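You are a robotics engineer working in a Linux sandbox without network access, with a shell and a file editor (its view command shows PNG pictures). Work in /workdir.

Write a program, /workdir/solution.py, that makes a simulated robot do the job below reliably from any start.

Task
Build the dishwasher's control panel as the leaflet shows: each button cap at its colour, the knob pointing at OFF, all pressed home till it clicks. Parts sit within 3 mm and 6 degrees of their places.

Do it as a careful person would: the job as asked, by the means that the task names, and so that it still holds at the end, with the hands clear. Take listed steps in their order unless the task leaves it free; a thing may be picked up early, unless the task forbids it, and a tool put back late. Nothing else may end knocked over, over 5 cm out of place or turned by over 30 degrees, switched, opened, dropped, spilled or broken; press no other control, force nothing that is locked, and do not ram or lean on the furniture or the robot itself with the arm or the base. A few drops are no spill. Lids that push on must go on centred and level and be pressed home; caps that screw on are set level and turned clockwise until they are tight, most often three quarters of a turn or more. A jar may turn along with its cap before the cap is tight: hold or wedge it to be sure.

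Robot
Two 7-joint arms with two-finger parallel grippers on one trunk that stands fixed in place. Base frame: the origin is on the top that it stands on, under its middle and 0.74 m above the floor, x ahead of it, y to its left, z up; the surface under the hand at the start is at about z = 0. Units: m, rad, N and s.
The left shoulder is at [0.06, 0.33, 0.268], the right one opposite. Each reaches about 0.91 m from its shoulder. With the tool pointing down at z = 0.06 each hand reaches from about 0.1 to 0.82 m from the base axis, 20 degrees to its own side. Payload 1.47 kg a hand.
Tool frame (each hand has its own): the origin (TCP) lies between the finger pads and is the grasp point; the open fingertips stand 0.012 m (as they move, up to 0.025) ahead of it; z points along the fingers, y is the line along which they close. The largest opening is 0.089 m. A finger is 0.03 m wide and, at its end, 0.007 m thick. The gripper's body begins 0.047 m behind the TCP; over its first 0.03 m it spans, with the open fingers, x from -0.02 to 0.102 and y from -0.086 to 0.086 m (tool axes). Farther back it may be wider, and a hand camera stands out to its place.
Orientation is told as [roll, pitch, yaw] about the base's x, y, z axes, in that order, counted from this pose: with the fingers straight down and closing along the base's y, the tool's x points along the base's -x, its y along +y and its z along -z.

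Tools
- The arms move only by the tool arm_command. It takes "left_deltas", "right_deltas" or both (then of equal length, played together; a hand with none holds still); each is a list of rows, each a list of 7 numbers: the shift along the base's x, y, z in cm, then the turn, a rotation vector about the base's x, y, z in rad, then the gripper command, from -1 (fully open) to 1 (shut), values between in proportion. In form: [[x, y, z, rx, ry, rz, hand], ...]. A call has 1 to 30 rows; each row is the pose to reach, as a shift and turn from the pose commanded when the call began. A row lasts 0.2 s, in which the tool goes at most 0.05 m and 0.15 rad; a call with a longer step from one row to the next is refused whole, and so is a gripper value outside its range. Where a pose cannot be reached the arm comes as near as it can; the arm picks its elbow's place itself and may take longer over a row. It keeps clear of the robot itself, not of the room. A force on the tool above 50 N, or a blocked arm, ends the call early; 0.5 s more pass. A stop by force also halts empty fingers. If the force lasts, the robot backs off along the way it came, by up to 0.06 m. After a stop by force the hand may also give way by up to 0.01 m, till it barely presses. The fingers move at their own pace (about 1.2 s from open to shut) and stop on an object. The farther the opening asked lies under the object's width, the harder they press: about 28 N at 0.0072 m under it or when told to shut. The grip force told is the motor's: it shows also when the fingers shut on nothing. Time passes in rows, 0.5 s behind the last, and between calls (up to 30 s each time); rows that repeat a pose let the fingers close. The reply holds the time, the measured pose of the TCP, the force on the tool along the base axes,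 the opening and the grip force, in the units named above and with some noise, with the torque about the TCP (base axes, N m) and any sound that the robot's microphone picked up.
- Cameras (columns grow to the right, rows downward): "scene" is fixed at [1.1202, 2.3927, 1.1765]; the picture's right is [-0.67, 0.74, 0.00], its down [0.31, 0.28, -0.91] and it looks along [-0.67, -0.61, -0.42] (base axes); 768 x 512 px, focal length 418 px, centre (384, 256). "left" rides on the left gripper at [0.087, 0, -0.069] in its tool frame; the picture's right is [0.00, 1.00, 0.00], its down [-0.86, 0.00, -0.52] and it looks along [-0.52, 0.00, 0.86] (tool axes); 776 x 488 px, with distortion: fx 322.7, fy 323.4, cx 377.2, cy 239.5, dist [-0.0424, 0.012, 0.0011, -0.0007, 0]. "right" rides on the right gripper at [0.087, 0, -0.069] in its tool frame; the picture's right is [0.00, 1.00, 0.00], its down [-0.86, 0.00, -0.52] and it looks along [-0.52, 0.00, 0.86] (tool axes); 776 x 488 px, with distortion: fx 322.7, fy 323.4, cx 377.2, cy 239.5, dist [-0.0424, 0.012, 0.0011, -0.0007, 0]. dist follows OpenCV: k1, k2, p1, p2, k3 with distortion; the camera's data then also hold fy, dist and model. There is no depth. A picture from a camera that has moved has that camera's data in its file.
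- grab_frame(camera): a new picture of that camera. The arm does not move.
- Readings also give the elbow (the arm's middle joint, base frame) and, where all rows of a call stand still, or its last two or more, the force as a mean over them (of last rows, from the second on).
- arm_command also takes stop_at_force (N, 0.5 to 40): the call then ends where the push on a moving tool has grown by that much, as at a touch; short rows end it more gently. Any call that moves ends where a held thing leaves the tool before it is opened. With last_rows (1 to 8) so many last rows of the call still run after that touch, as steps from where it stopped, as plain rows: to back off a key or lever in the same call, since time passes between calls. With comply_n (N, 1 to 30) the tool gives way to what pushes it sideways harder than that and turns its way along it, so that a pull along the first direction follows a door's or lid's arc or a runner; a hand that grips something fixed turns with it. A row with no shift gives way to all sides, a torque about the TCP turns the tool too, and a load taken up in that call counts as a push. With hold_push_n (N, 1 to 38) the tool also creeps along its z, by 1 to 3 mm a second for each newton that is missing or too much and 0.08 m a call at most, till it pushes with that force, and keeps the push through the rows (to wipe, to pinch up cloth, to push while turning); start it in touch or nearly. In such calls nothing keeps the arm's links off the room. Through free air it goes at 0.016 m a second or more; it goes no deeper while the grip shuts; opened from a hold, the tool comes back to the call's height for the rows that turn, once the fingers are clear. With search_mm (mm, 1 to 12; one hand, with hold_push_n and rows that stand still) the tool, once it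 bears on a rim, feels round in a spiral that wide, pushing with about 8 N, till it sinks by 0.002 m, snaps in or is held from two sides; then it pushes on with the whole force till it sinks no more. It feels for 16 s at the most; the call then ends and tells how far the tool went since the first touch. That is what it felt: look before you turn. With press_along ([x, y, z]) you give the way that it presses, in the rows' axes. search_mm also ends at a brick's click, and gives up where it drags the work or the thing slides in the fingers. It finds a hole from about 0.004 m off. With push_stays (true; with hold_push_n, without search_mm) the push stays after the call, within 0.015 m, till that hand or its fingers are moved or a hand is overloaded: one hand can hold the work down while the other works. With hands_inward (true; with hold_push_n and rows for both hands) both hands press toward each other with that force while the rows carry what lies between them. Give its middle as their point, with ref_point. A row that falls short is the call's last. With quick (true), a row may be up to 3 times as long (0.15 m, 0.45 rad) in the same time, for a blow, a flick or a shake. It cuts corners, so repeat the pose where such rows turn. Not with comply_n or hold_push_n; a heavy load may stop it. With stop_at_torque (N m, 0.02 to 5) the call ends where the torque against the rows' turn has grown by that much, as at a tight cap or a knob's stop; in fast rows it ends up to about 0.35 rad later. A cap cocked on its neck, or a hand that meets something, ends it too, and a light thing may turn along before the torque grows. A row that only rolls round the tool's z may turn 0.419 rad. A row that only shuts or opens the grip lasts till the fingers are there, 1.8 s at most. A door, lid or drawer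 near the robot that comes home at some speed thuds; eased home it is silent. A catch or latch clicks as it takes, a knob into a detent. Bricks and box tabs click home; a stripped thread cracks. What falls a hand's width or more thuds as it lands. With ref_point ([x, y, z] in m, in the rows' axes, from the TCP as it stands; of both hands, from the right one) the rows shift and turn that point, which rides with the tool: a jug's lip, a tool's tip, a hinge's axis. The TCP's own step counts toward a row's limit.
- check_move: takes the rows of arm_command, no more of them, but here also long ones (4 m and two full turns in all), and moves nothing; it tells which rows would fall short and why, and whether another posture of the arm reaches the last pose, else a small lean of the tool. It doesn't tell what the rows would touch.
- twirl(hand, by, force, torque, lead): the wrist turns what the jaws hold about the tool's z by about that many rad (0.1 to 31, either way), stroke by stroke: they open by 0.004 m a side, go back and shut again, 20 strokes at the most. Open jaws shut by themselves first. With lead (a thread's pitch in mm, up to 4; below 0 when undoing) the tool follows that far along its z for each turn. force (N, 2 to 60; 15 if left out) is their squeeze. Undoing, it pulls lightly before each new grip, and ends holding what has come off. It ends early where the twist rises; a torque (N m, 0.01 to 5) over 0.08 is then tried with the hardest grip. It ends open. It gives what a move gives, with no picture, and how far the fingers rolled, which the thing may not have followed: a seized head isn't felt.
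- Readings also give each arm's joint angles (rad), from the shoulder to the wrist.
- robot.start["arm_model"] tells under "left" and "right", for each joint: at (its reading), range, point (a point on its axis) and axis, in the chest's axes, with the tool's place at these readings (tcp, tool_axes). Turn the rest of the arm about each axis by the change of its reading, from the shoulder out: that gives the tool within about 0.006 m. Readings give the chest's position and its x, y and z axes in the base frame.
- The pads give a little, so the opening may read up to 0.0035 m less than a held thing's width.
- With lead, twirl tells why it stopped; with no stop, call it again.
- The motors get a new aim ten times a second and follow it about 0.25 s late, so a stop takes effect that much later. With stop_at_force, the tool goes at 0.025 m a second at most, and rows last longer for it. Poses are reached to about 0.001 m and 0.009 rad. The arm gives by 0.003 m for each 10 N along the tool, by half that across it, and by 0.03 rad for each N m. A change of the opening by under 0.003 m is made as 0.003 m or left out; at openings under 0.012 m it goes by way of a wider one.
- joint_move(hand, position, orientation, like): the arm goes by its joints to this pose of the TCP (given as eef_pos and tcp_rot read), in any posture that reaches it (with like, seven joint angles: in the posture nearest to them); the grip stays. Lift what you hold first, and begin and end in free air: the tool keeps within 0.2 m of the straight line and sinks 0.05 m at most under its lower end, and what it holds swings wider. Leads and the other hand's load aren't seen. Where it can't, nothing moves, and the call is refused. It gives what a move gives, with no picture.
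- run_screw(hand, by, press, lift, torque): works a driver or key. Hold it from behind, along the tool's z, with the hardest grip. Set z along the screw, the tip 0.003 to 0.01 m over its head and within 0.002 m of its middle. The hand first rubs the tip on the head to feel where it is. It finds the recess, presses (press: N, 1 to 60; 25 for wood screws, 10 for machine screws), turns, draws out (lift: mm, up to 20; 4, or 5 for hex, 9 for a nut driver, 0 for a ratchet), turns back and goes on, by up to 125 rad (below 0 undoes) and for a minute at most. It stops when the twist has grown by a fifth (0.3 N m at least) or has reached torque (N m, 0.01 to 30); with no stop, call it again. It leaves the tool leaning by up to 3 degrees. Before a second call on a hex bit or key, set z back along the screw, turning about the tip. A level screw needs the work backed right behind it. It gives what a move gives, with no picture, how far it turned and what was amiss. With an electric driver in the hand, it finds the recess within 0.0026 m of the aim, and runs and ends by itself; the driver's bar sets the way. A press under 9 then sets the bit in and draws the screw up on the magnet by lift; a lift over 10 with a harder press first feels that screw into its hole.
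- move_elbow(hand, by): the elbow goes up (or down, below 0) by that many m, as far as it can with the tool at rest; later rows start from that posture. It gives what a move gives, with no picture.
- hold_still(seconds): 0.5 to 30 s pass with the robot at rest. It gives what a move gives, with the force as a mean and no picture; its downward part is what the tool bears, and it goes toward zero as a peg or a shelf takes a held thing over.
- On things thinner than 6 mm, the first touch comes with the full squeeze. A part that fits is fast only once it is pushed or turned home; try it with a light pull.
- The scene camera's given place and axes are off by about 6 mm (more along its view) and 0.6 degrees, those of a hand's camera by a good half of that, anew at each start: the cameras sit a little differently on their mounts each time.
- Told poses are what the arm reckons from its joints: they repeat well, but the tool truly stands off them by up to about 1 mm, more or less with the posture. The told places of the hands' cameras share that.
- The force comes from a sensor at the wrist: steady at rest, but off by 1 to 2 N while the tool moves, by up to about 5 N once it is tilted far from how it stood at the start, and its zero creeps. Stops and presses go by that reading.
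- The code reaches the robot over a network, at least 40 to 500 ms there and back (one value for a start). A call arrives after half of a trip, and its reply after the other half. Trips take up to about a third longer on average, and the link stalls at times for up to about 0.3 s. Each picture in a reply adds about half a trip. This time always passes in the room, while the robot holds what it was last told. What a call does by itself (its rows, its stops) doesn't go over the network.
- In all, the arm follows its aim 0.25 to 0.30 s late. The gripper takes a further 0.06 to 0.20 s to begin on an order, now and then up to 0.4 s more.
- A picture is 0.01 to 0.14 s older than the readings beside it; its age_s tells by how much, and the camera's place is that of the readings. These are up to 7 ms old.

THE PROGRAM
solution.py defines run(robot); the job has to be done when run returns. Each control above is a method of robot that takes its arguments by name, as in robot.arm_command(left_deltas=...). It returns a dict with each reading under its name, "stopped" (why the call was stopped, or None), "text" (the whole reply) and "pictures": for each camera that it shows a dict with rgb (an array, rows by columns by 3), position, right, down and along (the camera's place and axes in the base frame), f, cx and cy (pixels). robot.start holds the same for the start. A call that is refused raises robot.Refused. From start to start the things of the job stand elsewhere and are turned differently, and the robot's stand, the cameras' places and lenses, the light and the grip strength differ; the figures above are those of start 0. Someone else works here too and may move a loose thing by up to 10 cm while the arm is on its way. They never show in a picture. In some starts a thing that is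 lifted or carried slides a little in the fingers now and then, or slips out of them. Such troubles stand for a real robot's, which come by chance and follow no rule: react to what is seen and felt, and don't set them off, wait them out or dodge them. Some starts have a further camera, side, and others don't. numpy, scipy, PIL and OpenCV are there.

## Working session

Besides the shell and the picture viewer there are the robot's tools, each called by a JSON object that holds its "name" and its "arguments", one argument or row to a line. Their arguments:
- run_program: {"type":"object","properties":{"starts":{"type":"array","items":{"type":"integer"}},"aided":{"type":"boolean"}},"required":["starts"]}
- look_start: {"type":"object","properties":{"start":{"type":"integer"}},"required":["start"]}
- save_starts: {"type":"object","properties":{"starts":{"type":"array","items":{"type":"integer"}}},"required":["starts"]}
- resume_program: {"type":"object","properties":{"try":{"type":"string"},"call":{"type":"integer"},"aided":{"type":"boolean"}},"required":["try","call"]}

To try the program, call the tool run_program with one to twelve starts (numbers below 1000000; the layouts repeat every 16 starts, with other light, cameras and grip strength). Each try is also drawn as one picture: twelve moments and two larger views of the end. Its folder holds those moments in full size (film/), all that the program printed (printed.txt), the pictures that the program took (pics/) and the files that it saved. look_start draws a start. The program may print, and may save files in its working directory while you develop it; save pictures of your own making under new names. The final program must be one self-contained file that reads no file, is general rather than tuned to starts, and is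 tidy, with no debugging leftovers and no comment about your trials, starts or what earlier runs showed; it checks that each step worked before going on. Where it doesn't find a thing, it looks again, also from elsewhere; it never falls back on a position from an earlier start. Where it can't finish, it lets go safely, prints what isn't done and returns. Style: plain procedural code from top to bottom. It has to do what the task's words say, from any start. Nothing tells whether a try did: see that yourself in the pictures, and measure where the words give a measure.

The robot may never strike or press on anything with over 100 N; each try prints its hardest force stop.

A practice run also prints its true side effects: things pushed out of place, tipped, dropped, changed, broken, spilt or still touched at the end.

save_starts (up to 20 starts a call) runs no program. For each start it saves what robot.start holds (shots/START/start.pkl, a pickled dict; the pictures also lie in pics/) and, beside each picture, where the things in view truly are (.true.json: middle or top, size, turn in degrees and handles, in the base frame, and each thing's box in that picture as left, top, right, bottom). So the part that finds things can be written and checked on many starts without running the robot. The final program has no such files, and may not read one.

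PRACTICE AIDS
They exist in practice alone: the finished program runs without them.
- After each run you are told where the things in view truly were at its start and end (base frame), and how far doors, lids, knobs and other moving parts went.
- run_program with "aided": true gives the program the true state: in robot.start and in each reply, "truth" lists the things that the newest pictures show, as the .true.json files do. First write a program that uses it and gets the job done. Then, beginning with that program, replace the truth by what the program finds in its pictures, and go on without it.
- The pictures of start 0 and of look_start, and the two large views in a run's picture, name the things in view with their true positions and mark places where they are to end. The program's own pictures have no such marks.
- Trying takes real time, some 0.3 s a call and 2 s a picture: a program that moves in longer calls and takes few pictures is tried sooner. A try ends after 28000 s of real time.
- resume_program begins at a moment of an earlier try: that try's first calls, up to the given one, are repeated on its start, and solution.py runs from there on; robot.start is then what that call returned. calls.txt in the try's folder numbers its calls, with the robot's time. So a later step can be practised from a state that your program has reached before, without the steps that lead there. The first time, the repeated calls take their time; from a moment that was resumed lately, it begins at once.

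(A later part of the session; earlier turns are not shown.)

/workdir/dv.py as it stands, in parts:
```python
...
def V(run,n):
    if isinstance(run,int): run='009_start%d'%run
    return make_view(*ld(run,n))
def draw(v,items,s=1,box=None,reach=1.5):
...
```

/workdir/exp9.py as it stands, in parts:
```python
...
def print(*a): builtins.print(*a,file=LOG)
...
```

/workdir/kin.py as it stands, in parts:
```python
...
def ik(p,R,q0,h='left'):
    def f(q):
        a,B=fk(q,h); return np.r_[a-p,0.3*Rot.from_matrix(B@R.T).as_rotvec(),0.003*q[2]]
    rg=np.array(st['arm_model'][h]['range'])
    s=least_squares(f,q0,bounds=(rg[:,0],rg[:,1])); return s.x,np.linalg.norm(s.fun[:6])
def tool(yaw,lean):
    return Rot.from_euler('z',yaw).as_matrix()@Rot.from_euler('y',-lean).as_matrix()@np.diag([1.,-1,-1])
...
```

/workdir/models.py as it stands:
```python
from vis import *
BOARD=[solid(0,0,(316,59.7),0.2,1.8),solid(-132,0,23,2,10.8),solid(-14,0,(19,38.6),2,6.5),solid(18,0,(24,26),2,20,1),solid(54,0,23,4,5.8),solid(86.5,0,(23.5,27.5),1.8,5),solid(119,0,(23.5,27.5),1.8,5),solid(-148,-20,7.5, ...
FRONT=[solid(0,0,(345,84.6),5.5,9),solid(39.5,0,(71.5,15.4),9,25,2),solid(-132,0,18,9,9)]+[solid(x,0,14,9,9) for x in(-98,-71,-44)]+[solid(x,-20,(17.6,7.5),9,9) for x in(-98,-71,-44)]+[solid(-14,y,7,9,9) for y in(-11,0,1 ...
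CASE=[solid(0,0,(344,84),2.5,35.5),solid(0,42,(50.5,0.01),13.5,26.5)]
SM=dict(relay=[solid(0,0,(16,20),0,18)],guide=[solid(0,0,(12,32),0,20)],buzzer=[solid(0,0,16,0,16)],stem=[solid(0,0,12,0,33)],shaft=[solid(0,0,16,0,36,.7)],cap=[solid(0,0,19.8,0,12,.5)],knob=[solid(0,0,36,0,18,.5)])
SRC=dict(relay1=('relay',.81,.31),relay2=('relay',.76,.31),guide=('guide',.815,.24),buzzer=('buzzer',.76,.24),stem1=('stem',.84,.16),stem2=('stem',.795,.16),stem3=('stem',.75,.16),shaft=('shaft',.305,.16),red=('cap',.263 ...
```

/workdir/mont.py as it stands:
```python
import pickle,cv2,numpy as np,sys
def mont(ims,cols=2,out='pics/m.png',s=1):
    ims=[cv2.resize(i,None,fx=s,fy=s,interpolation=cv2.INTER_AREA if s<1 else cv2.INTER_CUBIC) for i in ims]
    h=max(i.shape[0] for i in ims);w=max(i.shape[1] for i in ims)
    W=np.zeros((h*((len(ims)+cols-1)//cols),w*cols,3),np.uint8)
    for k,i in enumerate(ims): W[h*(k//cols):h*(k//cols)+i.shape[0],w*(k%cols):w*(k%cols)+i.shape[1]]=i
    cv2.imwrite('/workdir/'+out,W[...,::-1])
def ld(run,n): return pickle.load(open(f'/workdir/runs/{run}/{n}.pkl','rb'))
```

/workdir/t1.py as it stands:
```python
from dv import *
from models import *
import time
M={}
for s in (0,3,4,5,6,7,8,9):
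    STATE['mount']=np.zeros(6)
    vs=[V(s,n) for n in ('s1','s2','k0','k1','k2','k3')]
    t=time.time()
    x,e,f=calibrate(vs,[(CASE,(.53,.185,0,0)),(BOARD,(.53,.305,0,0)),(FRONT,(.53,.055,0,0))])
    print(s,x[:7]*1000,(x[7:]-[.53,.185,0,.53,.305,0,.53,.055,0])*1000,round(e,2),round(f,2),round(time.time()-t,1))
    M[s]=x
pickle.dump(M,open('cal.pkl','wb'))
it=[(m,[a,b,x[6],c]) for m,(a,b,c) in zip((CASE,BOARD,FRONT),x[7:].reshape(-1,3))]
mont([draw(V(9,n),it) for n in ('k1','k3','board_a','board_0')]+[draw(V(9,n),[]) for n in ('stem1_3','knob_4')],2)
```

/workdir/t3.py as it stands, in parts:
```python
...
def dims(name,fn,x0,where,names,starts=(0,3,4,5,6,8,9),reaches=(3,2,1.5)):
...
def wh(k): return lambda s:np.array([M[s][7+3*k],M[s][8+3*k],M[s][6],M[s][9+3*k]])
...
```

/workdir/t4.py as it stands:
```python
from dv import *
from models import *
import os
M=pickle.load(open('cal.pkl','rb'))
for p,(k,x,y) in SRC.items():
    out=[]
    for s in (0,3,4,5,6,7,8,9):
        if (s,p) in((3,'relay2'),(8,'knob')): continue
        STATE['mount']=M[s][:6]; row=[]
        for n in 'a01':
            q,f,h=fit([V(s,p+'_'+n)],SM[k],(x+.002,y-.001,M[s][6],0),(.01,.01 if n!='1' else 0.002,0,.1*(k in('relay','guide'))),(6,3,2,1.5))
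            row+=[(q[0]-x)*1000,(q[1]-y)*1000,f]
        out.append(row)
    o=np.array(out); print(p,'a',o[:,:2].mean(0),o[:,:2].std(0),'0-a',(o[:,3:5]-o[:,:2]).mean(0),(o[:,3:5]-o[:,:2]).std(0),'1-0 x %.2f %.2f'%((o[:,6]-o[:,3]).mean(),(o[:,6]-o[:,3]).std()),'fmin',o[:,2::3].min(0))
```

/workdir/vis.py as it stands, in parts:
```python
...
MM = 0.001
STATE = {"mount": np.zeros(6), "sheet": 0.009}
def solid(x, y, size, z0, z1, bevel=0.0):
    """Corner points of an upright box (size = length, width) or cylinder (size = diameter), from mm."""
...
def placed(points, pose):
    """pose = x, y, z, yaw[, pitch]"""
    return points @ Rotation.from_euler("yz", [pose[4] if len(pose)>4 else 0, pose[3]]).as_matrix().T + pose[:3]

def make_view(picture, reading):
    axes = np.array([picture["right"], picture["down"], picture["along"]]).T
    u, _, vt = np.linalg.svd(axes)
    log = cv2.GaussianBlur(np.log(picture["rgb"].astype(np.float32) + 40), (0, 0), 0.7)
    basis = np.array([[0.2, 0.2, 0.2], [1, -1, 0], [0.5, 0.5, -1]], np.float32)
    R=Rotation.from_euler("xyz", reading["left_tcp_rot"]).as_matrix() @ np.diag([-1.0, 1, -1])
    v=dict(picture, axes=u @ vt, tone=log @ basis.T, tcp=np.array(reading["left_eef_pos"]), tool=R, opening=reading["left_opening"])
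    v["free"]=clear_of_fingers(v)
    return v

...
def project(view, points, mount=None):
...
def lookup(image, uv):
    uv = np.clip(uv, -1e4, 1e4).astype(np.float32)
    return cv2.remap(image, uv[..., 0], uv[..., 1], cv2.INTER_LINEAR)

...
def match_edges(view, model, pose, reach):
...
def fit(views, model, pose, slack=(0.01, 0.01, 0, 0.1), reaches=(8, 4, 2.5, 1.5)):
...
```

```bash
cd /workdir && python3 - <<'E'
s=open('models.py').read()
a=s.index('SM=');b=s.index('SRC=')
s=s[:a]+'''def block(size,h,foot=2): return [solid(0,0,size,foot,h),solid(0,0,size,h,h)]
SM=dict(relay=block((15.8,19.8),18),guide=block((12,31.8),20.5),buzzer=block(15.4,16)+[solid(0,0,3.4,16,16)],stem=block(11.8,33,14),shaft=block(15.5,36,3.5),cap=block(19.1,12),knob=block(35.3,18))
'''+s[b:]
open('models.py','w').write(s)
E
python3 t4.py
cat > t7.py <<'E'
from dv import *
from models import *
M=pickle.load(open('cal.pkl','rb'))
SRC.update(board=('board',.53,.305),front=('front',.53,.055)); SM.update(board=BOARD,front=FRONT)
for s in (0,3,4,5,6,7,8,9):
    STATE['mount']=M[s][:6]; ys=[];ds=[]
    for p,(k,x,y) in SRC.items():
        if (s,p) in((3,'relay2'),(8,'knob'),(7,'board'),(3,'front')): continue
        big=k in('board','front')
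        q=fit([V(s,p+'_0')],SM[k],(x,y,M[s][6],0),(.01,.01,0,.1*(k in('relay','guide','board','front'))),(6,3,2,1.5))[0]
        v1=V(s,p+'_1'); q[1]=v1['tcp'][1]
        q1,f1,h1=fit([v1],SM[k],q,(0,.003,.003,.02*big),(4,2,1.5))
        ys.append((q1[1]-v1['tcp'][1])*1000)
        r=[(q1[2]-q[2])*1000]
        for n in '23':
            v=V(s,p+'_'+n); g=q1+np.r_[v['tcp']-v1['tcp'],0]
            q2,f2,h2=fit([v],SM[k],g,(0,0,.003,0.02*big),(5,3,1.5)); r.append((q2[2]-g[2])*1000)
        ds.append('%s %.1f|%.1f %.1f'%(p[:2]+p[-1],*r))
    print(s,'y',np.round(ys,1)); print('   ',' '.join(ds))
E
python3 t7.py
```

```text
relay1 a [ 0.39 -0.21] [0.73 0.89] 0-a [ 0.05 -0.01] [0.16 0.21] 1-0 x 0.24 0.90 fmin [0.69 0.78 0.2 ]
relay2 a [ 0.67 -0.16] [0.77 1.01] 0-a [0.04 0.06] [0.19 0.35] 1-0 x -0.23 0.28 fmin [0.85 0.74 0.5 ]
guide a [ 0.35 -0.29] [0.81 0.79] 0-a [0.06 0.06] [0.27 0.24] 1-0 x 0.17 0.77 fmin [0.78 0.75 0.21]
buzzer a [ 0.45 -0.11] [0.83 0.92] 0-a [-0.04 -0.17] [0.1  0.28] 1-0 x 0.19 0.90 fmin [0.65 0.55 0.2 ]
stem1 a [ 1.81 -0.16] [0.73 0.62] 0-a [-0.29  0.01] [0.93 0.29] 1-0 x 0.36 0.93 fmin [0.55 0.49 0.14]
stem2 a [ 1.17 -0.08] [0.74 0.75] 0-a [-0.32  0.08] [0.93 0.11] 1-0 x 1.00 1.34 fmin [0.49 0.49 0.12]
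stem3 a [ 1.21 -0.02] [0.74 0.86] 0-a [ 0.03 -0.06] [0.28 0.34] 1-0 x -0.11 0.24 fmin [0.6  0.53 0.4 ]
shaft a [ 1.51 -0.38] [0.92 0.64] 0-a [ 0.2  -0.03] [0.35 0.15] 1-0 x -0.45 0.31 fmin [0.57 0.51 0.33]
red a [ 1.1  -0.32] [0.86 0.67] 0-a [0.02 0.14] [0.3  0.09] 1-0 x -0.75 0.61 fmin [0.63 0.43 0.23]
yellow a [ 1.32 -0.26] [0.97 0.77] 0-a [-0.06 -0.05] [0.44 0.31] 1-0 x -1.59 0.42 fmin [0.5  0.4  0.45]
green a [ 1.13 -0.24] [0.8 0.7] 0-a [-0.03 -0.04] [0.09 0.19] 1-0 x -0.57 0.36 fmin [0.6  0.53 0.27]
knob a [ 1.48 -0.31] [0.82 0.6 ] 0-a [-0.05  0.14] [0.12 0.11] 1-0 x -0.22 0.31 fmin [0.6  0.52 0.54]
0 y [-0.2 -0.3 -0.6 -0.  -0.1 -0.1 -0.5 -0.5 -0.4 -0.2 -0.2 -0.1 -0.6 -0. ]
    re1 0.3|0.1 0.1 re2 -0.0|-0.1 0.0 gue 2.0|-0.3 -0.3 bur 0.1|0.3 0.7 st1 1.4|-0.6 1.6 st2 0.3|-0.0 -0.1 st3 0.0|-0.2 -0.1 sht 0.4|-0.1 -0.0 red 0.6|0.3 -0.2 yew 0.8|-0.4 -0.1 grn 0.7|0.1 0.0 knb 0.6|-0.7 -0.7 bod 0.7|0.3 0.0 frt 0.3|-0.1 -0.3
3 y [-0.7  0.1 -1.  -0.2 -0.9 -1.3 -0.6 -1.2 -1.1 -0.8 -1.  -0.8]
    re1 -0.6|0.5 1.3 gue 0.5|-1.8 0.9 bur 0.1|0.3 0.9 st1 -1.3|0.9 1.8 st2 -0.3|0.6 0.4 st3 0.2|-0.3 -0.4 sht 0.6|0.1 -0.4 red 0.8|-0.4 -0.3 yew 0.8|-0.1 0.1 grn 0.6|0.3 0.6 knb 0.4|0.3 -0.3 bod 1.0|0.1 -0.9
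4 y [-0.6 -0.7 -0.4 -0.5 -0.1 -0.4 -0.2 -0.2 -0.7 -0.4 -0.4 -0.6 -0.4 -0.2]
    re1 0.9|1.1 0.1 re2 0.8|0.3 0.1 gue 0.5|0.7 0.4 bur 0.1|0.1 0.5 st1 -0.5|-0.0 0.7 st2 0.1|-0.7 -0.3 st3 -0.2|0.6 0.2 sht 0.3|0.4 0.0 red 0.5|0.1 0.0 yew 0.8|-0.4 -0.4 grn 0.8|-0.3 0.2 knb 0.3|-0.3 0.6 bod 0.6|0.0 -0.1 frt 0.2|0.1 0.2
5 y [ 0.8 -0.   0.5  0.5  0.5  0.7  1.   0.6  0.9  1.1  0.8  0.5  0.9  0.9]
    re1 -0.2|0.4 0.8 re2 0.3|-0.1 -0.2 gue -1.1|-0.2 0.5 bur 0.5|0.3 0.3 st1 -2.6|-2.7 4.8 st2 -0.6|0.3 0.6 st3 0.3|0.2 -0.4 sht 0.0|-0.1 0.2 red 0.6|-0.2 -0.0 yew 0.4|-0.4 -0.3 grn 0.7|-0.4 -0.3 knb -0.0|-0.0 -0.2 bod 0.3|0.1 0.0 frt 0.7|-0.3 -0.4
6 y [ 0.3 -0.4  0.5  0.3  0.3  0.6  0.5  0.4  0.1  0.5  0.3  0.3  0.4  0.3]
    re1 0.2|-0.3 -0.5 re2 0.7|-0.4 -0.0 gue 0.6|-0.5 1.1 bur 0.2|0.1 0.3 st1 0.2|0.2 1.0 st2 -0.6|-0.3 0.6 st3 0.5|-0.4 0.2 sht 0.2|-0.1 0.0 red 0.9|-0.5 -0.3 yew 0.5|0.6 0.6 grn 0.4|0.3 0.5 knb -0.0|0.1 0.2 bod 0.7|0.2 0.8 frt 0.3|0.0 0.1
7 y [-0.1 -0.1  0.3  0.2  0.3  0.3  0.5 -0.1  0.3  0.4 -0.  -0.   0.3]
    re1 0.1|-0.3 0.7 re2 0.3|-0.3 -0.5 gue 0.5|-0.6 -0.3 bur -0.2|-0.6 0.2 st1 -1.5|1.4 0.6 st2 0.2|0.5 -0.1 st3 0.4|0.8 0.2 sht 0.3|-0.1 0.6 red 0.7|-0.1 -0.2 yew 0.7|-0.2 -0.4 grn 0.5|-0.4 0.1 knb 0.0|0.1 0.2 frt 0.0|0.2 0.2
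8 y [-1.3 -0.7 -0.9 -0.9 -0.7 -0.9 -0.9 -1.3 -1.3 -1.3 -1.3 -1.1 -1.1]
    re1 0.9|0.2 0.2 re2 -0.2|-0.3 -0.2 gue -0.1|0.4 0.5 bur -0.2|-0.6 1.0 st1 0.0|-0.4 -0.8 st2 -0.7|-1.4 1.0 st3 -0.4|0.1 0.8 sht 0.0|0.1 0.6 red 0.5|0.1 -0.2 yew 0.4|-0.2 0.2 grn 0.3|-0.3 0.4 bod 0.7|-0.4 0.2 frt 0.9|-0.7 -0.4
9 y [-1.1 -0.1  0.1 -1.1 -0.8 -1.2 -1.8 -1.4 -1.  -1.5 -1.2 -1.2 -0.9 -0.9]
    re1 0.1|0.2 0.8 re2 0.3|-0.0 -0.2 gue 0.6|-0.4 0.6 bur -0.1|-0.1 0.5 st1 -0.2|-0.7 1.2 st2 -0.4|0.1 1.2 st3 0.1|-0.5 -0.3 sht 0.2|0.4 0.3 red 0.6|-0.2 -0.0 yew 0.5|-0.3 0.2 grn 0.6|-0.2 0.3 knb 0.0|-0.2 -0.2 bod 0.6|-0.4 0.1 frt 0.2|0.2 0.1
```

```bash
cd /workdir && cat > t8.py <<'E'
from dv import *
CAM=np.array([.087,0,-.069])
for s in (0,3,5,8,9):
    o=[]
    for n in ('s0','s2','k1','k2','k3','relay1_1','red_1','red_3'):
        p,r=ld('009_start%d'%s,n); R=Rotation.from_euler("xyz", r["left_tcp_rot"]).as_matrix() @ np.diag([-1.0, 1, -1])
        o.append(str(((p['position']-r['left_eef_pos']-R@CAM)*1000).round(1)))
    print(s,*o); 
    C=np.array([p['right'],p['down'],p['along']]); print((C@R).round(4).tolist(),p['f'],p['fy'],p['cx'],p['cy'])
E
python3 t8.py
```

```text
0 [-0.9 -0.6 -0.2] [-1.8 -0.3 -0.4] [-1.  -0.9  0.1] [-0.8 -0.8 -0.9] [-1.1 -0.3  0.1] [-1.2 -0.7 -0.2] [-1.1 -0.4 -0.1] [-1.3 -0.6 -0.1]
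[[0.0004, 1.0, 0.001], [-0.8557, 0.0009, -0.5175], [-0.5175, -0.0006, 0.8557]] 322.7 323.4 377.2 239.5
3 [-0.  -0.7  0.2] [-0.7 -0.7 -0.3] [-0.2 -1.3  0. ] [-0.5 -0.7 -0. ] [-0.4 -1.2 -0.1] [-0.1 -1.1  0. ] [-0.3 -1.3  0.4] [-0.4 -1.1  0. ]
[[0.001, 1.0, 0.0001], [-0.8554, 0.001, -0.518], [-0.518, 0.0006, 0.8554]] 322.7 323.4 377.2 239.5
5 [-0.6  0.8 -0. ] [-0.5  0.8 -0.1] [-0.5  0.6  0.1] [-0.6  0.8  0.3] [-0.5  1.   0.2] [-0.5  0.8 -0.1] [-0.4  0.8  0.1] [-0.6  0.8  0.1]
[[0.0005, 1.0, 0.0006], [-0.8559, 0.0007, -0.5171], [-0.5171, -0.0003, 0.8559]] 322.7 323.4 377.2 239.5
8 [ 0.1 -0.6 -0.3] [-0.9 -1.3 -0.8] [-0.2 -1.1  0.1] [-0.3 -1.1 -0.2] [-0.5 -0.6 -0.2] [-0.8 -1.2 -0.1] [-0.2 -1.1  0.1] [-0.3 -0.7 -0.1]
[[0.0009, 1.0, -0.0001], [-0.856, 0.0008, -0.517], [-0.517, 0.0005, 0.856]] 322.7 323.4 377.2 239.5
9 [-0.  -1.2 -0. ] [-0.  -0.7 -0.9] [ 0.2 -1.7  0.2] [ 0.  -0.6 -0.1] [ 0.4 -1.   0. ] [-0.1 -1.  -0.4] [-0.3 -1.2  0. ] [-0.2 -1.   0.3]
[[-0.0009, 1.0, 0.0012], [-0.8569, -0.0002, -0.5153], [-0.5153, -0.0015, 0.8569]] 322.7 323.4 377.2 239.5
```

```bash
cd /workdir && python3 - <<'E'
s=open('vis.py').read()
s=s.replace('''    v["free"]=clear''','''    v["tool"]=R=v["axes"]@np.array([[0,1,0],[-0.8559,0,-0.5171],[-0.5171,0,0.8559]])
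    v["position"]=v["tcp"]+R@[.087,0,-.069]
    v["free"]=clear''')
open('vis.py','w').write(s)
E
python3 t1.py; python3 t4.py; python3 t7.py | grep -v '|'; cat runs/009_start0/pics/*005*.json 2>/dev/null | head -c 600; ls runs/009_start0/pics | head -5
```

```text
0 [-0.83  0.23 -4.01  0.16 -6.73  0.67  8.25] [-0.25 -0.62 -2.36  0.01 -0.28 -1.72 -0.97 -1.57 -1.85] 0.27 0.66 1.6
3 [-0.95  1.84  2.27 -4.78  1.04  7.61  8.99] [-0.17  0.28  0.22 -0.09  0.48  0.87 -0.32 -0.42  0.66] 0.23 0.68 1.8
4 [ 1.78  2.22 -1.61 -3.03  0.84  5.88  8.8 ] [ 0.16  0.7   0.84  0.08  0.99  0.69 -0.01  0.16  1.45] 0.22 0.7 2.0
5 [ 4.24 -1.19  9.3  -3.81 -5.58 -1.95  8.67] [ 0.67 -0.4  -1.    0.64 -0.13 -0.03 -0.01 -1.11 -1.03] 0.23 0.65 1.9
6 [ 2.51  0.87  2.99 -3.83 -1.56  0.25  9.67] [-0.08  0.6   1.36 -0.04  1.01  1.91  0.03 -0.07  1.63] 0.23 0.66 1.6
7 [-0.37 -0.38 -3.47  1.71  0.66 -5.11  9.12] [ 0.42 -0.23  2.07  0.1   0.3   1.91  0.23 -1.05  1.03] 0.25 0.64 1.6
8 [-0.07  4.2   2.24  3.3   3.13  2.37  9.78] [ 0.94  0.46  2.66  0.46  1.09  3.75  0.56 -0.57  3.44] 0.26 0.58 0.9
9 [-1.9  -2.25 -3.6  -0.74 -2.26  5.91  7.88] [ 0.59  0.1  -0.82  0.66  0.52 -0.14  0.25 -0.54 -0.35] 0.26 0.6 0.9
relay1 a [0.63 0.02] [0.42 0.56] 0-a [-0.09  0.09] [0.25 0.27] 1-0 x -0.22 0.23 fmin [0.64 0.81 0.54]
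relay2 a [ 0.7  -0.09] [0.26 0.46] 0-a [-0.15  0.15] [0.05 0.46] 1-0 x 0.01 0.16 fmin [0.84 0.69 0.52]
guide a [0.47 0.07] [0.32 0.71] 0-a [-0.13 -0.09] [0.2  0.39] 1-0 x 0.01 0.26 fmin [0.7  0.78 0.68]
buzzer a [0.54 0.  ] [0.31 0.48] 0-a [-0.22  0.04] [0.19 0.23] 1-0 x -0.13 0.28 fmin [0.65 0.53 0.29]
stem1 a [1.57 0.06] [0.58 0.59] 0-a [-0.32  0.09] [0.74 0.23] 1-0 x -0.29 0.66 fmin [0.49 0.49 0.15]
stem2 a [0.81 0.61] [0.28 0.66] 0-a [ 0.15 -0.38] [0.32 0.46] 1-0 x 0.16 0.29 fmin [0.49 0.49 0.24]
stem3 a [1.01 0.25] [0.29 0.6 ] 0-a [ 0.3  -0.03] [0.19 0.32] 1-0 x 0.01 0.25 fmin [0.58 0.47 0.16]
shaft a [1.47 0.06] [0.51 0.27] 0-a [0.39 0.03] [0.24 0.37] 1-0 x -0.64 0.24 fmin [0.56 0.53 0.38]
red a [1.13 0.02] [0.44 0.32] 0-a [0.07 0.06] [0.29 0.25] 1-0 x -0.93 0.34 fmin [0.54 0.47 0.38]
yellow a [ 1.26 -0.02] [0.36 0.11] 0-a [0.08 0.02] [0.32 0.21] 1-0 x -1.37 0.37 fmin [0.5  0.46 0.33]
green a [0.99 0.22] [0.25 0.16] 0-a [ 0.25 -0.14] [0.21 0.13] 1-0 x -0.62 0.29 fmin [0.56 0.53 0.23]
knob a [1.14 0.06] [0.28 0.14] 0-a [0.41 0.09] [0.38 0.17] 1-0 x -0.21 0.30 fmin [0.57 0.48 0.49]
0 y [ 0.3 -0.4  0.1  0.1  0.2  0.1  0.2  0.  -0.  -0.1  0.2  0.2  0.1  0.2]
3 y [ 0.   0.2  0.   0.8  0.1  0.  -0.  -0.   0.2 -0.   0.1  0.1]
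4 y [-0.1 -1.4  0.  -0.   0.1  0.3  0.1 -0.3 -0.2 -0.1 -0.1 -0.2 -0.1  0.1]
5 y [ 0.   0.1  0.2 -0.2 -0.   0.1  0.2 -0.5  0.2  0.2  0.1  0.   0.   0.1]
6 y [ 0.  -0.7 -0.  -0.1  0.1  0.  -0.1 -0.3  0.1 -0.2 -0.1 -0.  -0.1  0.1]
7 y [-0.1 -0.1 -0.  -0.1  0.1 -0.  -0.3 -0.2 -0.1 -0.1 -0.2 -0.1 -0.1]
8 y [-0.3  0.1 -0.  -0.   0.1  0.1  0.1 -0.2 -0.2 -0.1 -0.2 -0.1  0. ]
9 y [-0.2 -0.1 -0.2 -0.3 -0.1 -0.1 -0.3 -0.3 -0.3 -0.3 -0.5 -0.2 -0.1 -0.1]
000_left.json
000_left.png
000_right.json
000_right.png
000_scene.json
```

```bash
cd /workdir
cat > t9.py <<'E'
from dv import *
from models import *
M=pickle.load(open('cal.pkl','rb'))
up=lambda m,z:[c+[0,0,z] for c in m]
W1=CASE[:1]+up(BOARD[1:],.012); W2=up(FRONT,.0322)
DST=dict(relay1=(119,15.3),relay2=(87,15.3),guide=(-14,14),buzzer=(54,15.3),stem1=(-44,14),stem2=(-71,14),stem3=(-98,14),shaft=(-132,14),red=(-44,41.5),yellow=(-71,41.5),green=(-98,41.5),knob=(-132,41.5))
for p,(x,z) in DST.items():
    k=SRC[p][0]; o=[]
    for s in (0,4,5,6,8):
        if (s,p)==(8,'knob'): continue
        STATE['mount']=M[s][:6]; W=W2 if k in('cap','knob') else W1
        g=(.53,.185,M[s][6],0)
        w3,f3,h3=fit([V(s,p+'_3')],W,g,(.01,.01,0,.05))
        v=V(s,p+'_4'); w,f,h=fit([v],W,g,(.01,.01,0,.05))
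        c=placed(np.array([[x,0,z]])*MM,w)[0]; c3=placed(np.array([[x,0,z]])*MM,w3)[0]
        q,fq,hq=fit([v],SM[k],(*c,0),(.005,.005,0,.1*(k in('relay','guide'))),(4,2.5,1.5))
        o.append([*((q[:2]-c[:2])*1000),*((c3-c)[:2]*1000),(c[0]-.53)*1000-x,f3,f,fq])
    o=np.array(o); print(p,'part-sock',o[:,:2].mean(0),o[:,:2].std(0),'3-4',o[:,2:4].mean(0),o[:,2:4].std(0),'x',o[:,4],'f',o[:,5:].min(0))
E
python3 t9.py
```

```text
relay1 part-sock [ 0.89 -0.09] [0.59 0.26] 3-4 [ 0.55 -0.39] [0.66 0.32] x [-1.48 -0.95 -0.45 -3.74 -1.53] f [0.44 0.41 0.43]
relay2 part-sock [-0.2   0.08] [0.5  0.27] 3-4 [-0.29 -0.23] [0.86 0.34] x [-0.18 -0.76  0.75 -4.96  0.12] f [0.33 0.52 0.24]
guide part-sock [-0.33 -0.37] [0.1  0.42] 3-4 [0.67 0.01] [0.25 0.27] x [-0.32 -0.34  1.14 -2.24  0.1 ] f [0.34 0.41 0.29]
buzzer part-sock [ 1.02 -0.14] [0.39 0.27] 3-4 [-0.03  0.13] [0.46 0.27] x [-0.87 -0.83  0.08 -1.55 -1.3 ] f [0.29 0.43 0.53]
stem1 part-sock [-0.42  0.49] [0.4  0.58] 3-4 [0.3  0.22] [0.52 0.37] x [ 0.38 -0.19  1.45 -0.7   1.  ] f [0.46 0.39 0.4 ]
stem2 part-sock [-0.36  0.2 ] [0.35 0.47] 3-4 [ 0.24 -0.1 ] [0.71 0.24] x [ 0.75  0.29  1.4  -1.76  0.36] f [0.4  0.38 0.45]
stem3 part-sock [ 0.97 -0.06] [0.46 0.4 ] 3-4 [0.47 0.08] [0.6  0.15] x [-0.67  0.27  0.39 -1.2   0.49] f [0.4  0.35 0.55]
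shaft part-sock [1.26 0.22] [0.98 0.38] 3-4 [ 0.39 -0.15] [0.52 0.11] x [-0.38 -1.09  0.36 -1.28 -0.79] f [0.31 0.33 0.4 ]
red part-sock [ 0.28 -0.07] [0.24 0.22] 3-4 [-0.1   0.05] [0.43 0.3 ] x [0.71 1.32 1.6  1.21 1.54] f [0.49 0.56 0.47]
yellow part-sock [-0.46 -0.02] [0.22 0.22] 3-4 [0.18 0.23] [0.88 0.2 ] x [0.65 1.11 1.04 2.44 0.65] f [0.28 0.47 0.24]
green part-sock [0.07 0.07] [0.36 0.12] 3-4 [-0.02  0.23] [0.21 0.08] x [0.88 0.83 0.89 0.95 0.95] f [0.32 0.48 0.44]
knob part-sock [0.45 0.1 ] [0.37 0.2 ] 3-4 [0.19 0.3 ] [0.16 0.3 ] x [0.75 0.93 0.61 0.72] f [0.32 0.36 0.54]
```

```bash
cd /workdir && awk '$2>289 && $2<300' runs/009_start3/calls.txt | tr '\n' ';'; cat > t10.py <<'E'
from dv import *
from models import *
M=pickle.load(open('cal.pkl','rb'))
def col(v,P):
    P=np.array(P,float); uv=project(v,P+np.array([[a,b,0] for a in(-.002,0,.002) for b in(-.002,0,.002)]))
    if not lookup(v['free'].astype(np.uint8),uv[None]).all(): return None
    return lookup(v['rgb'].astype(np.float32),uv[None])[0].mean(0)
pts=dict(wood=(.36,.24,.009),wood2=(.72,.36,.009),white=(.56,.08,.018),case=(.55,.185,.012),board=(.46,.328,.011),teal=(.57,.055,.034),cube=(.548,.305,.029))
H=dict(relay=.027,guide=.029,buzzer=.025,stem=.042,shaft=.045,cap=.021,knob=.027)
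for p,(k,x,y) in SRC.items():
    if p not in('relay2','stem1','stem3'): pts[p]=(x+.004*(k=='buzzer'),y+.006*(k in('knob','guide')),H[k])
D={k:[] for k in pts}
for s in (0,3,4,5,6,7,8,9):
    STATE['mount']=M[s][:6]; v=V(s,'s1'); w=col(v,pts['white']); wb=w/w.mean(); print(s,'white',w.round(),'wood',col(v,pts['wood']).round(),(col(v,pts['wood'])/wb).round())
    for n in ['s0','s1','s2','k0','k2','board_a']+[p+e for p in SRC for e in('_a','_0')]:
        v=V(s,n); im=v['rgb']/wb; hsv=cv2.cvtColor(im.astype(np.float32),cv2.COLOR_RGB2HSV)
        wl=np.median(hsv[...,2][(abs(hsv[...,0]-40)<15)&(abs(hsv[...,1]-.3)<.15)&v['free']])
        for k,P in pts.items():
            if '_' in n and n[:-2]!=k and n!='board_a': continue
            if (s,n)in((3,'relay2_0'),(8,'knob_0')): continue
            c=col(v,P)
            if c is not None:
                h=cv2.cvtColor((c/wb)[None,None].astype(np.float32),cv2.COLOR_RGB2HSV)[0,0]; D[k].append([(h[0]+60)%360-60,h[1],h[2]/wl])
for k,d in D.items(): print(k,len(d),*[np.percentile(np.array(d)[:,i],[0,10,50,90,100]).round(0 if i==0 else 2) for i in range(3)])
E
python3 t10.py
```

```text
238 289.5 s arm_command;239 290.9 s arm_command;240 291.1 s grab_frame;241 292.8 s arm_command;242 293.9 s arm_command;243 294.0 s grab_frame;244 296.3 s arm_command;245 298.0 s arm_command;246 298.1 s grab_frame;0 white [168. 178. 176.] wood [134. 127. 103.] [139. 124. 102.]
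3 white [213. 211. 206.] wood [159. 141. 118.] [156. 141. 120.]
4 white [176. 183. 186.] wood [131. 122. 104.] [135. 121. 102.]
5 white [188. 193. 191.] wood [158. 146. 122.] [161. 144. 122.]
6 white [178. 192. 194.] wood [135. 131. 109.] [143. 128. 106.]
7 white [208. 204. 196.] wood [138. 122.  97.] [135. 121. 100.]
8 white [187. 202. 210.] wood [140. 135. 120.] [149. 133. 114.]
9 white [158. 177. 188.] wood [126. 127. 116.] [139. 126. 107.]
wood 32 [33. 34. 35. 36. 36.] [0.23 0.23 0.24 0.27 0.27] [0.83 0.91 0.96 0.98 1.03]
wood2 8 [33. 34. 35. 36. 37.] [0.2  0.21 0.22 0.24 0.24] [1.05 1.05 1.11 1.15 1.15]
white 26 [-60.   0.  65. 249. 291.] [0.   0.   0.   0.01 0.02] [1.01 1.08 1.2  1.3  1.32]
case 40 [209. 214. 221. 226. 229.] [0.02 0.03 0.05 0.09 0.1 ] [0.46 0.57 0.61 0.71 0.72]
board 39 [136. 138. 141. 143. 145.] [0.22 0.32 0.44 0.51 0.56] [0.6  0.61 0.69 0.77 0.93]
teal 24 [173. 173. 175. 176. 177.] [0.47 0.51 0.54 0.57 0.6 ] [0.68 0.71 0.82 0.93 0.94]
cube 40 [42. 43. 44. 45. 46.] [0.46 0.52 0.6  0.66 0.68] [0.99 1.05 1.14 1.25 1.26]
relay1 24 [215. 215. 216. 218. 218.] [0.52 0.54 0.63 0.66 0.69] [0.4  0.67 0.86 0.95 0.97]
guide 24 [27. 28. 29. 30. 31.] [0.73 0.73 0.82 0.84 0.86] [0.61 0.65 0.83 0.98 1.03]
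buzzer 24 [-30.  38. 217. 236. 266.] [0.   0.01 0.03 0.06 0.09] [0.24 0.28 0.38 0.42 0.44]
stem2 24 [-44. -27.  25. 232. 293.] [0.   0.   0.01 0.02 0.02] [0.75 0.8  1.16 1.29 1.31]
shaft 40 [211. 216. 223. 227. 238.] [0.03 0.03 0.05 0.06 0.08] [0.42 0.45 0.85 0.92 0.94]
red 48 [2. 3. 4. 5. 5.] [0.55 0.59 0.66 0.7  0.71] [0.72 0.8  1.04 1.08 1.11]
yellow 40 [45. 45. 46. 47. 47.] [0.7  0.72 0.76 0.79 0.81] [1.07 1.09 1.18 1.29 1.33]
green 45 [132. 134. 136. 138. 139.] [0.36 0.41 0.49 0.53 0.53] [0.51 0.58 0.82 0.89 0.91]
knob 44 [203. 210. 221. 237. 263.] [0.01 0.02 0.04 0.09 0.12] [0.18 0.19 0.32 0.35 0.36]
```

```bash
cd /workdir && cat > t11.py <<'E'
from dv import *
from models import *
from kin import ik,tool
M=pickle.load(open('cal.pkl','rb'))
up=lambda m,z:[c+[0,0,z] for c in m]
W1=CASE[:1]+up(BOARD[1:],.012)
ims=[]
for s,p in ((0,'relay1_3'),(5,'buzzer_3'),(8,'stem2_3'),(4,'shaft_3')):
    STATE['mount']=M[s][:6]; v=V(s,p); w,f,h=fit([v],W1,(.53,.185,M[s][6],0),(.01,.01,0,.05)); box=(280,0,476,488)
    im=draw(v,[(W1,w)],2,box)
    for u in match_edges(v,W1,w,2)[1]: cv2.circle(im,tuple(((u-box[:2]+.5)*2-.5).round().astype(int).tolist()),1,(0,255,255),-1)
    ims.append(im)
mont(ims,4)
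WH={0:(168,178,176),3:(213,211,206),4:(176,183,186),5:(188,193,191),6:(178,192,194),7:(208,204,196),8:(187,202,210),9:(158,177,188)}
for s,w in WH.items():
    o=[]
    for n in('s0','s1','s2'):
        px=ld('009_start%d'%s,n)[0]['rgb'].reshape(-1,3).astype(float); lo=px.min(1); px=px[(lo>np.percentile(lo,88))&(px.max(1)<250)]
        g=np.median(px/px.mean(1,keepdims=True),0); o.append(str((g/w*np.mean(w)).round(2)))
    print(s,*o)
for r in (.07,.1,.13,.16,.2,.25,.65,.7,.75,.8,.83,.86,.89):
    ok=[]
    for l in np.arange(-.7,1.11,.1):
        R=tool(0,l); good=True
        for z in (.012,.085):
            q,e=ik(np.array([.06+r,.33,z])-R[:,2]*.025,R,[0.0,-0.3,0,1.8,0,1.4,0.0]); good&=e<.001 and .25<q[3]<3.0
        if good: ok.append(l)
    print(r,np.round(ok[:1]+ok[-1:],1))
E
python3 t11.py
```

```text
0 [1.03 1.   0.97] [1.03 1.   0.98] [1.04 1.   0.96]
3 [1. 1. 1.] [1.02 1.   0.98] [1.02 1.   0.98]
4 [1.03 1.   0.98] [1.02 1.   0.98] [1.03 1.   0.98]
5 [1.03 1.   0.98] [1.02 1.   0.98] [1.03 1.   0.98]
6 [1.03 1.   0.97] [1.02 1.   0.98] [1.03 1.   0.96]
7 [1.02 1.   0.98] [1.02 1.   0.98] [1.03 1.   0.97]
8 [1.03 1.   0.98] [1.02 1.   0.98] [1.03 1.   0.97]
9 [1.03 1.   0.97] [1.03 1.   0.98] [1.03 1.   0.97]
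0.07 [-0.7 -0.7]
0.1 [-0.7 -0.6]
0.13 [-0.7 -0.5]
0.16 [-0.7 -0.4]
0.2 [-0.7 -0.2]
0.25 [-0.7 -0.1]
0.65 [-0.2  1.1]
0.7 [-0.   1.1]
0.75 [0.2 1.1]
0.8 [0.3 1.1]
0.83 [0.5 1.1]
0.86 [0.6 1.1]
0.89 [0.9 1.1]
```

View /workdir/pics/m.png

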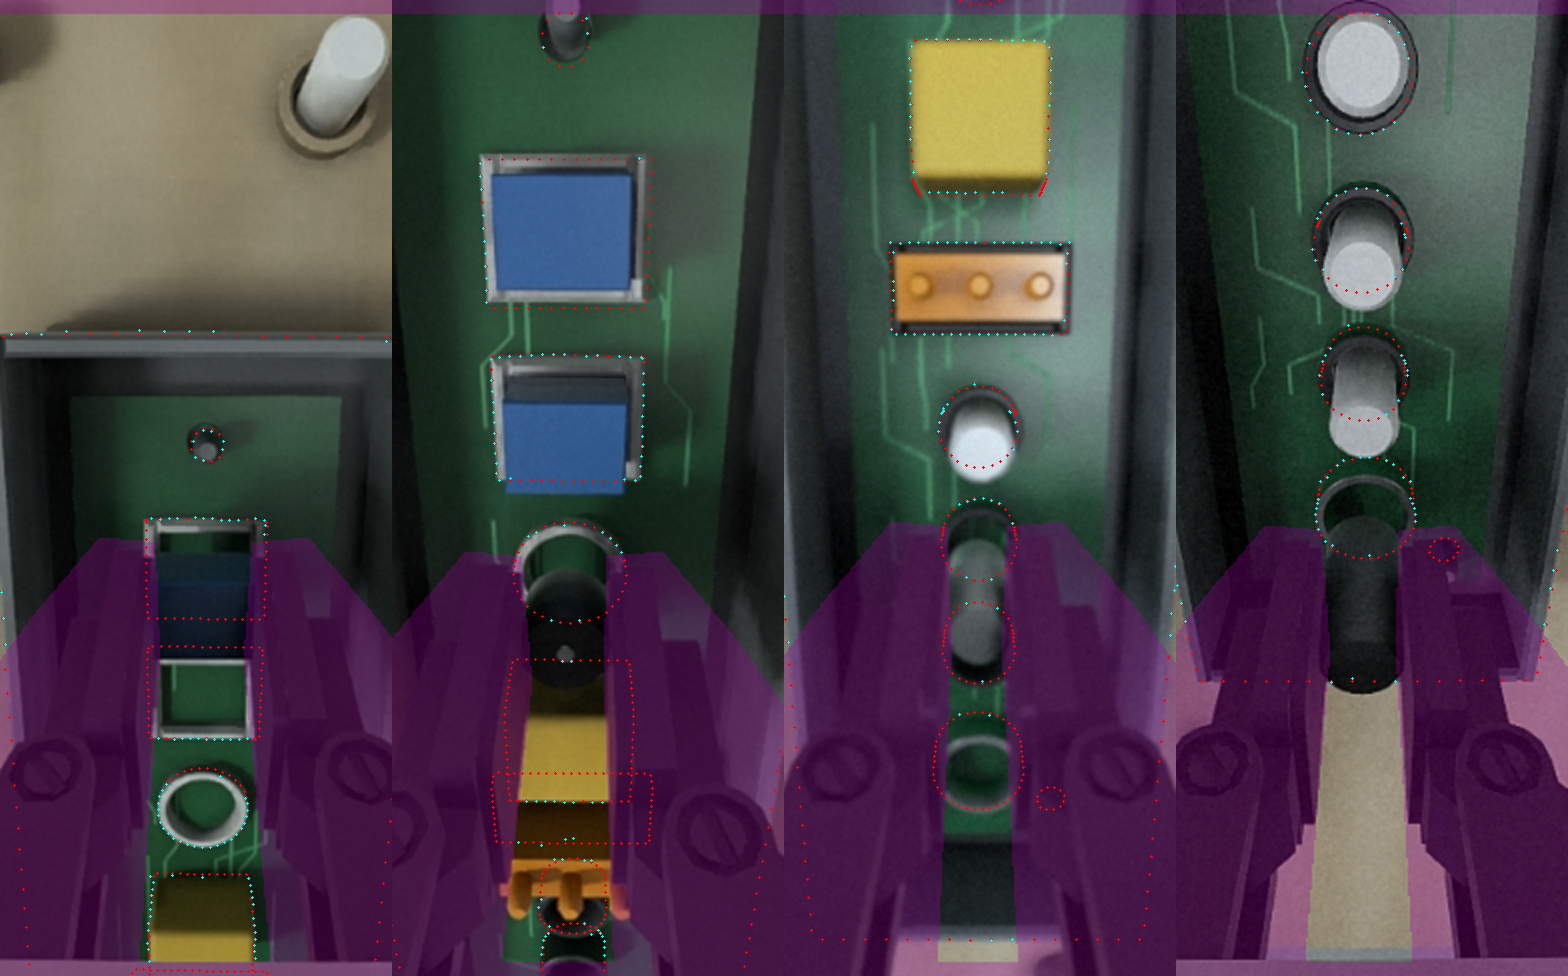

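```bash
cd /workdir && cat > t12.py <<'E'
from t3 import *
F=lambda x:solid(x[0],x[1],(x[2],x[3]),x[4],x[4])
dims('rim in',F,(0,0,338,78,35.8),wh(0),K+['s1'])
dims('rim out',F,(0,0,344,84,35.8),wh(0),K+['s1'])
dims('cube top',F,(18,0,23,25,20),wh(1),K+['board_0'])
for x in (86.5,119.5): dims('rs in',F,(x,0,18.5,22.5,5),wh(1),K+['board_0']); dims('rs',B,(x,0,23.5,27.5,1.8,5),wh(1),K+['board_0'])
dims('bs in',lambda x:solid(x[0],x[1],x[2],x[3],x[3]),(54,0,18,5.5),wh(1),K+['board_0'])
dims('shs top',lambda x:solid(x[0],x[1],x[2],x[3],x[3]),(-132,0,23,11),wh(1),K+['board_0'])
for x in(-100,-35,35,100): dims('rib',B,(x,0,3,46,3,12),wh(0),K,reaches=(8,5,3,2))
E
python3 t12.py
```

```text
rim in [ -1.4   0.  337.2  77.8  36. ] 32 2194 0.23
rim out [  0.2   0.1 343.4  83.6  35.6] 35 2437 0.23
cube top [18.   0.1 24.1 25.4 19.3] 35 939 0.25
rs in [86.1  0.  17.8 21.9  5.8] 35 763 0.31
rs [86.3  0.1 23.3 27.4  1.8  4.5] 35 1199 0.21
rs in [120.7   0.2  20.1  21.8   5.2] 28 536 0.3
rs [119.4   0.1  23.1  27.4   1.6   4.8] 28 824 0.17
bs in [54.2  0.1 18.1  5.8] 35 579 0.25
shs top [-132.4   -0.    23.7   10.8] 21 562 0.26
rib [-107.2   -1.4    3.2   46.7    5.7   11.3] 35 814 0.17
rib [-39.3  -0.9  -1.   47.6   5.   11.1] 35 1065 0.3
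rib [30.7 -1.3  3.3 50.   6.9  5.6] 35 1184 0.38
rib [100.5   1.6   3.5  48.8   5.9  11.3] 35 1516 0.29
```

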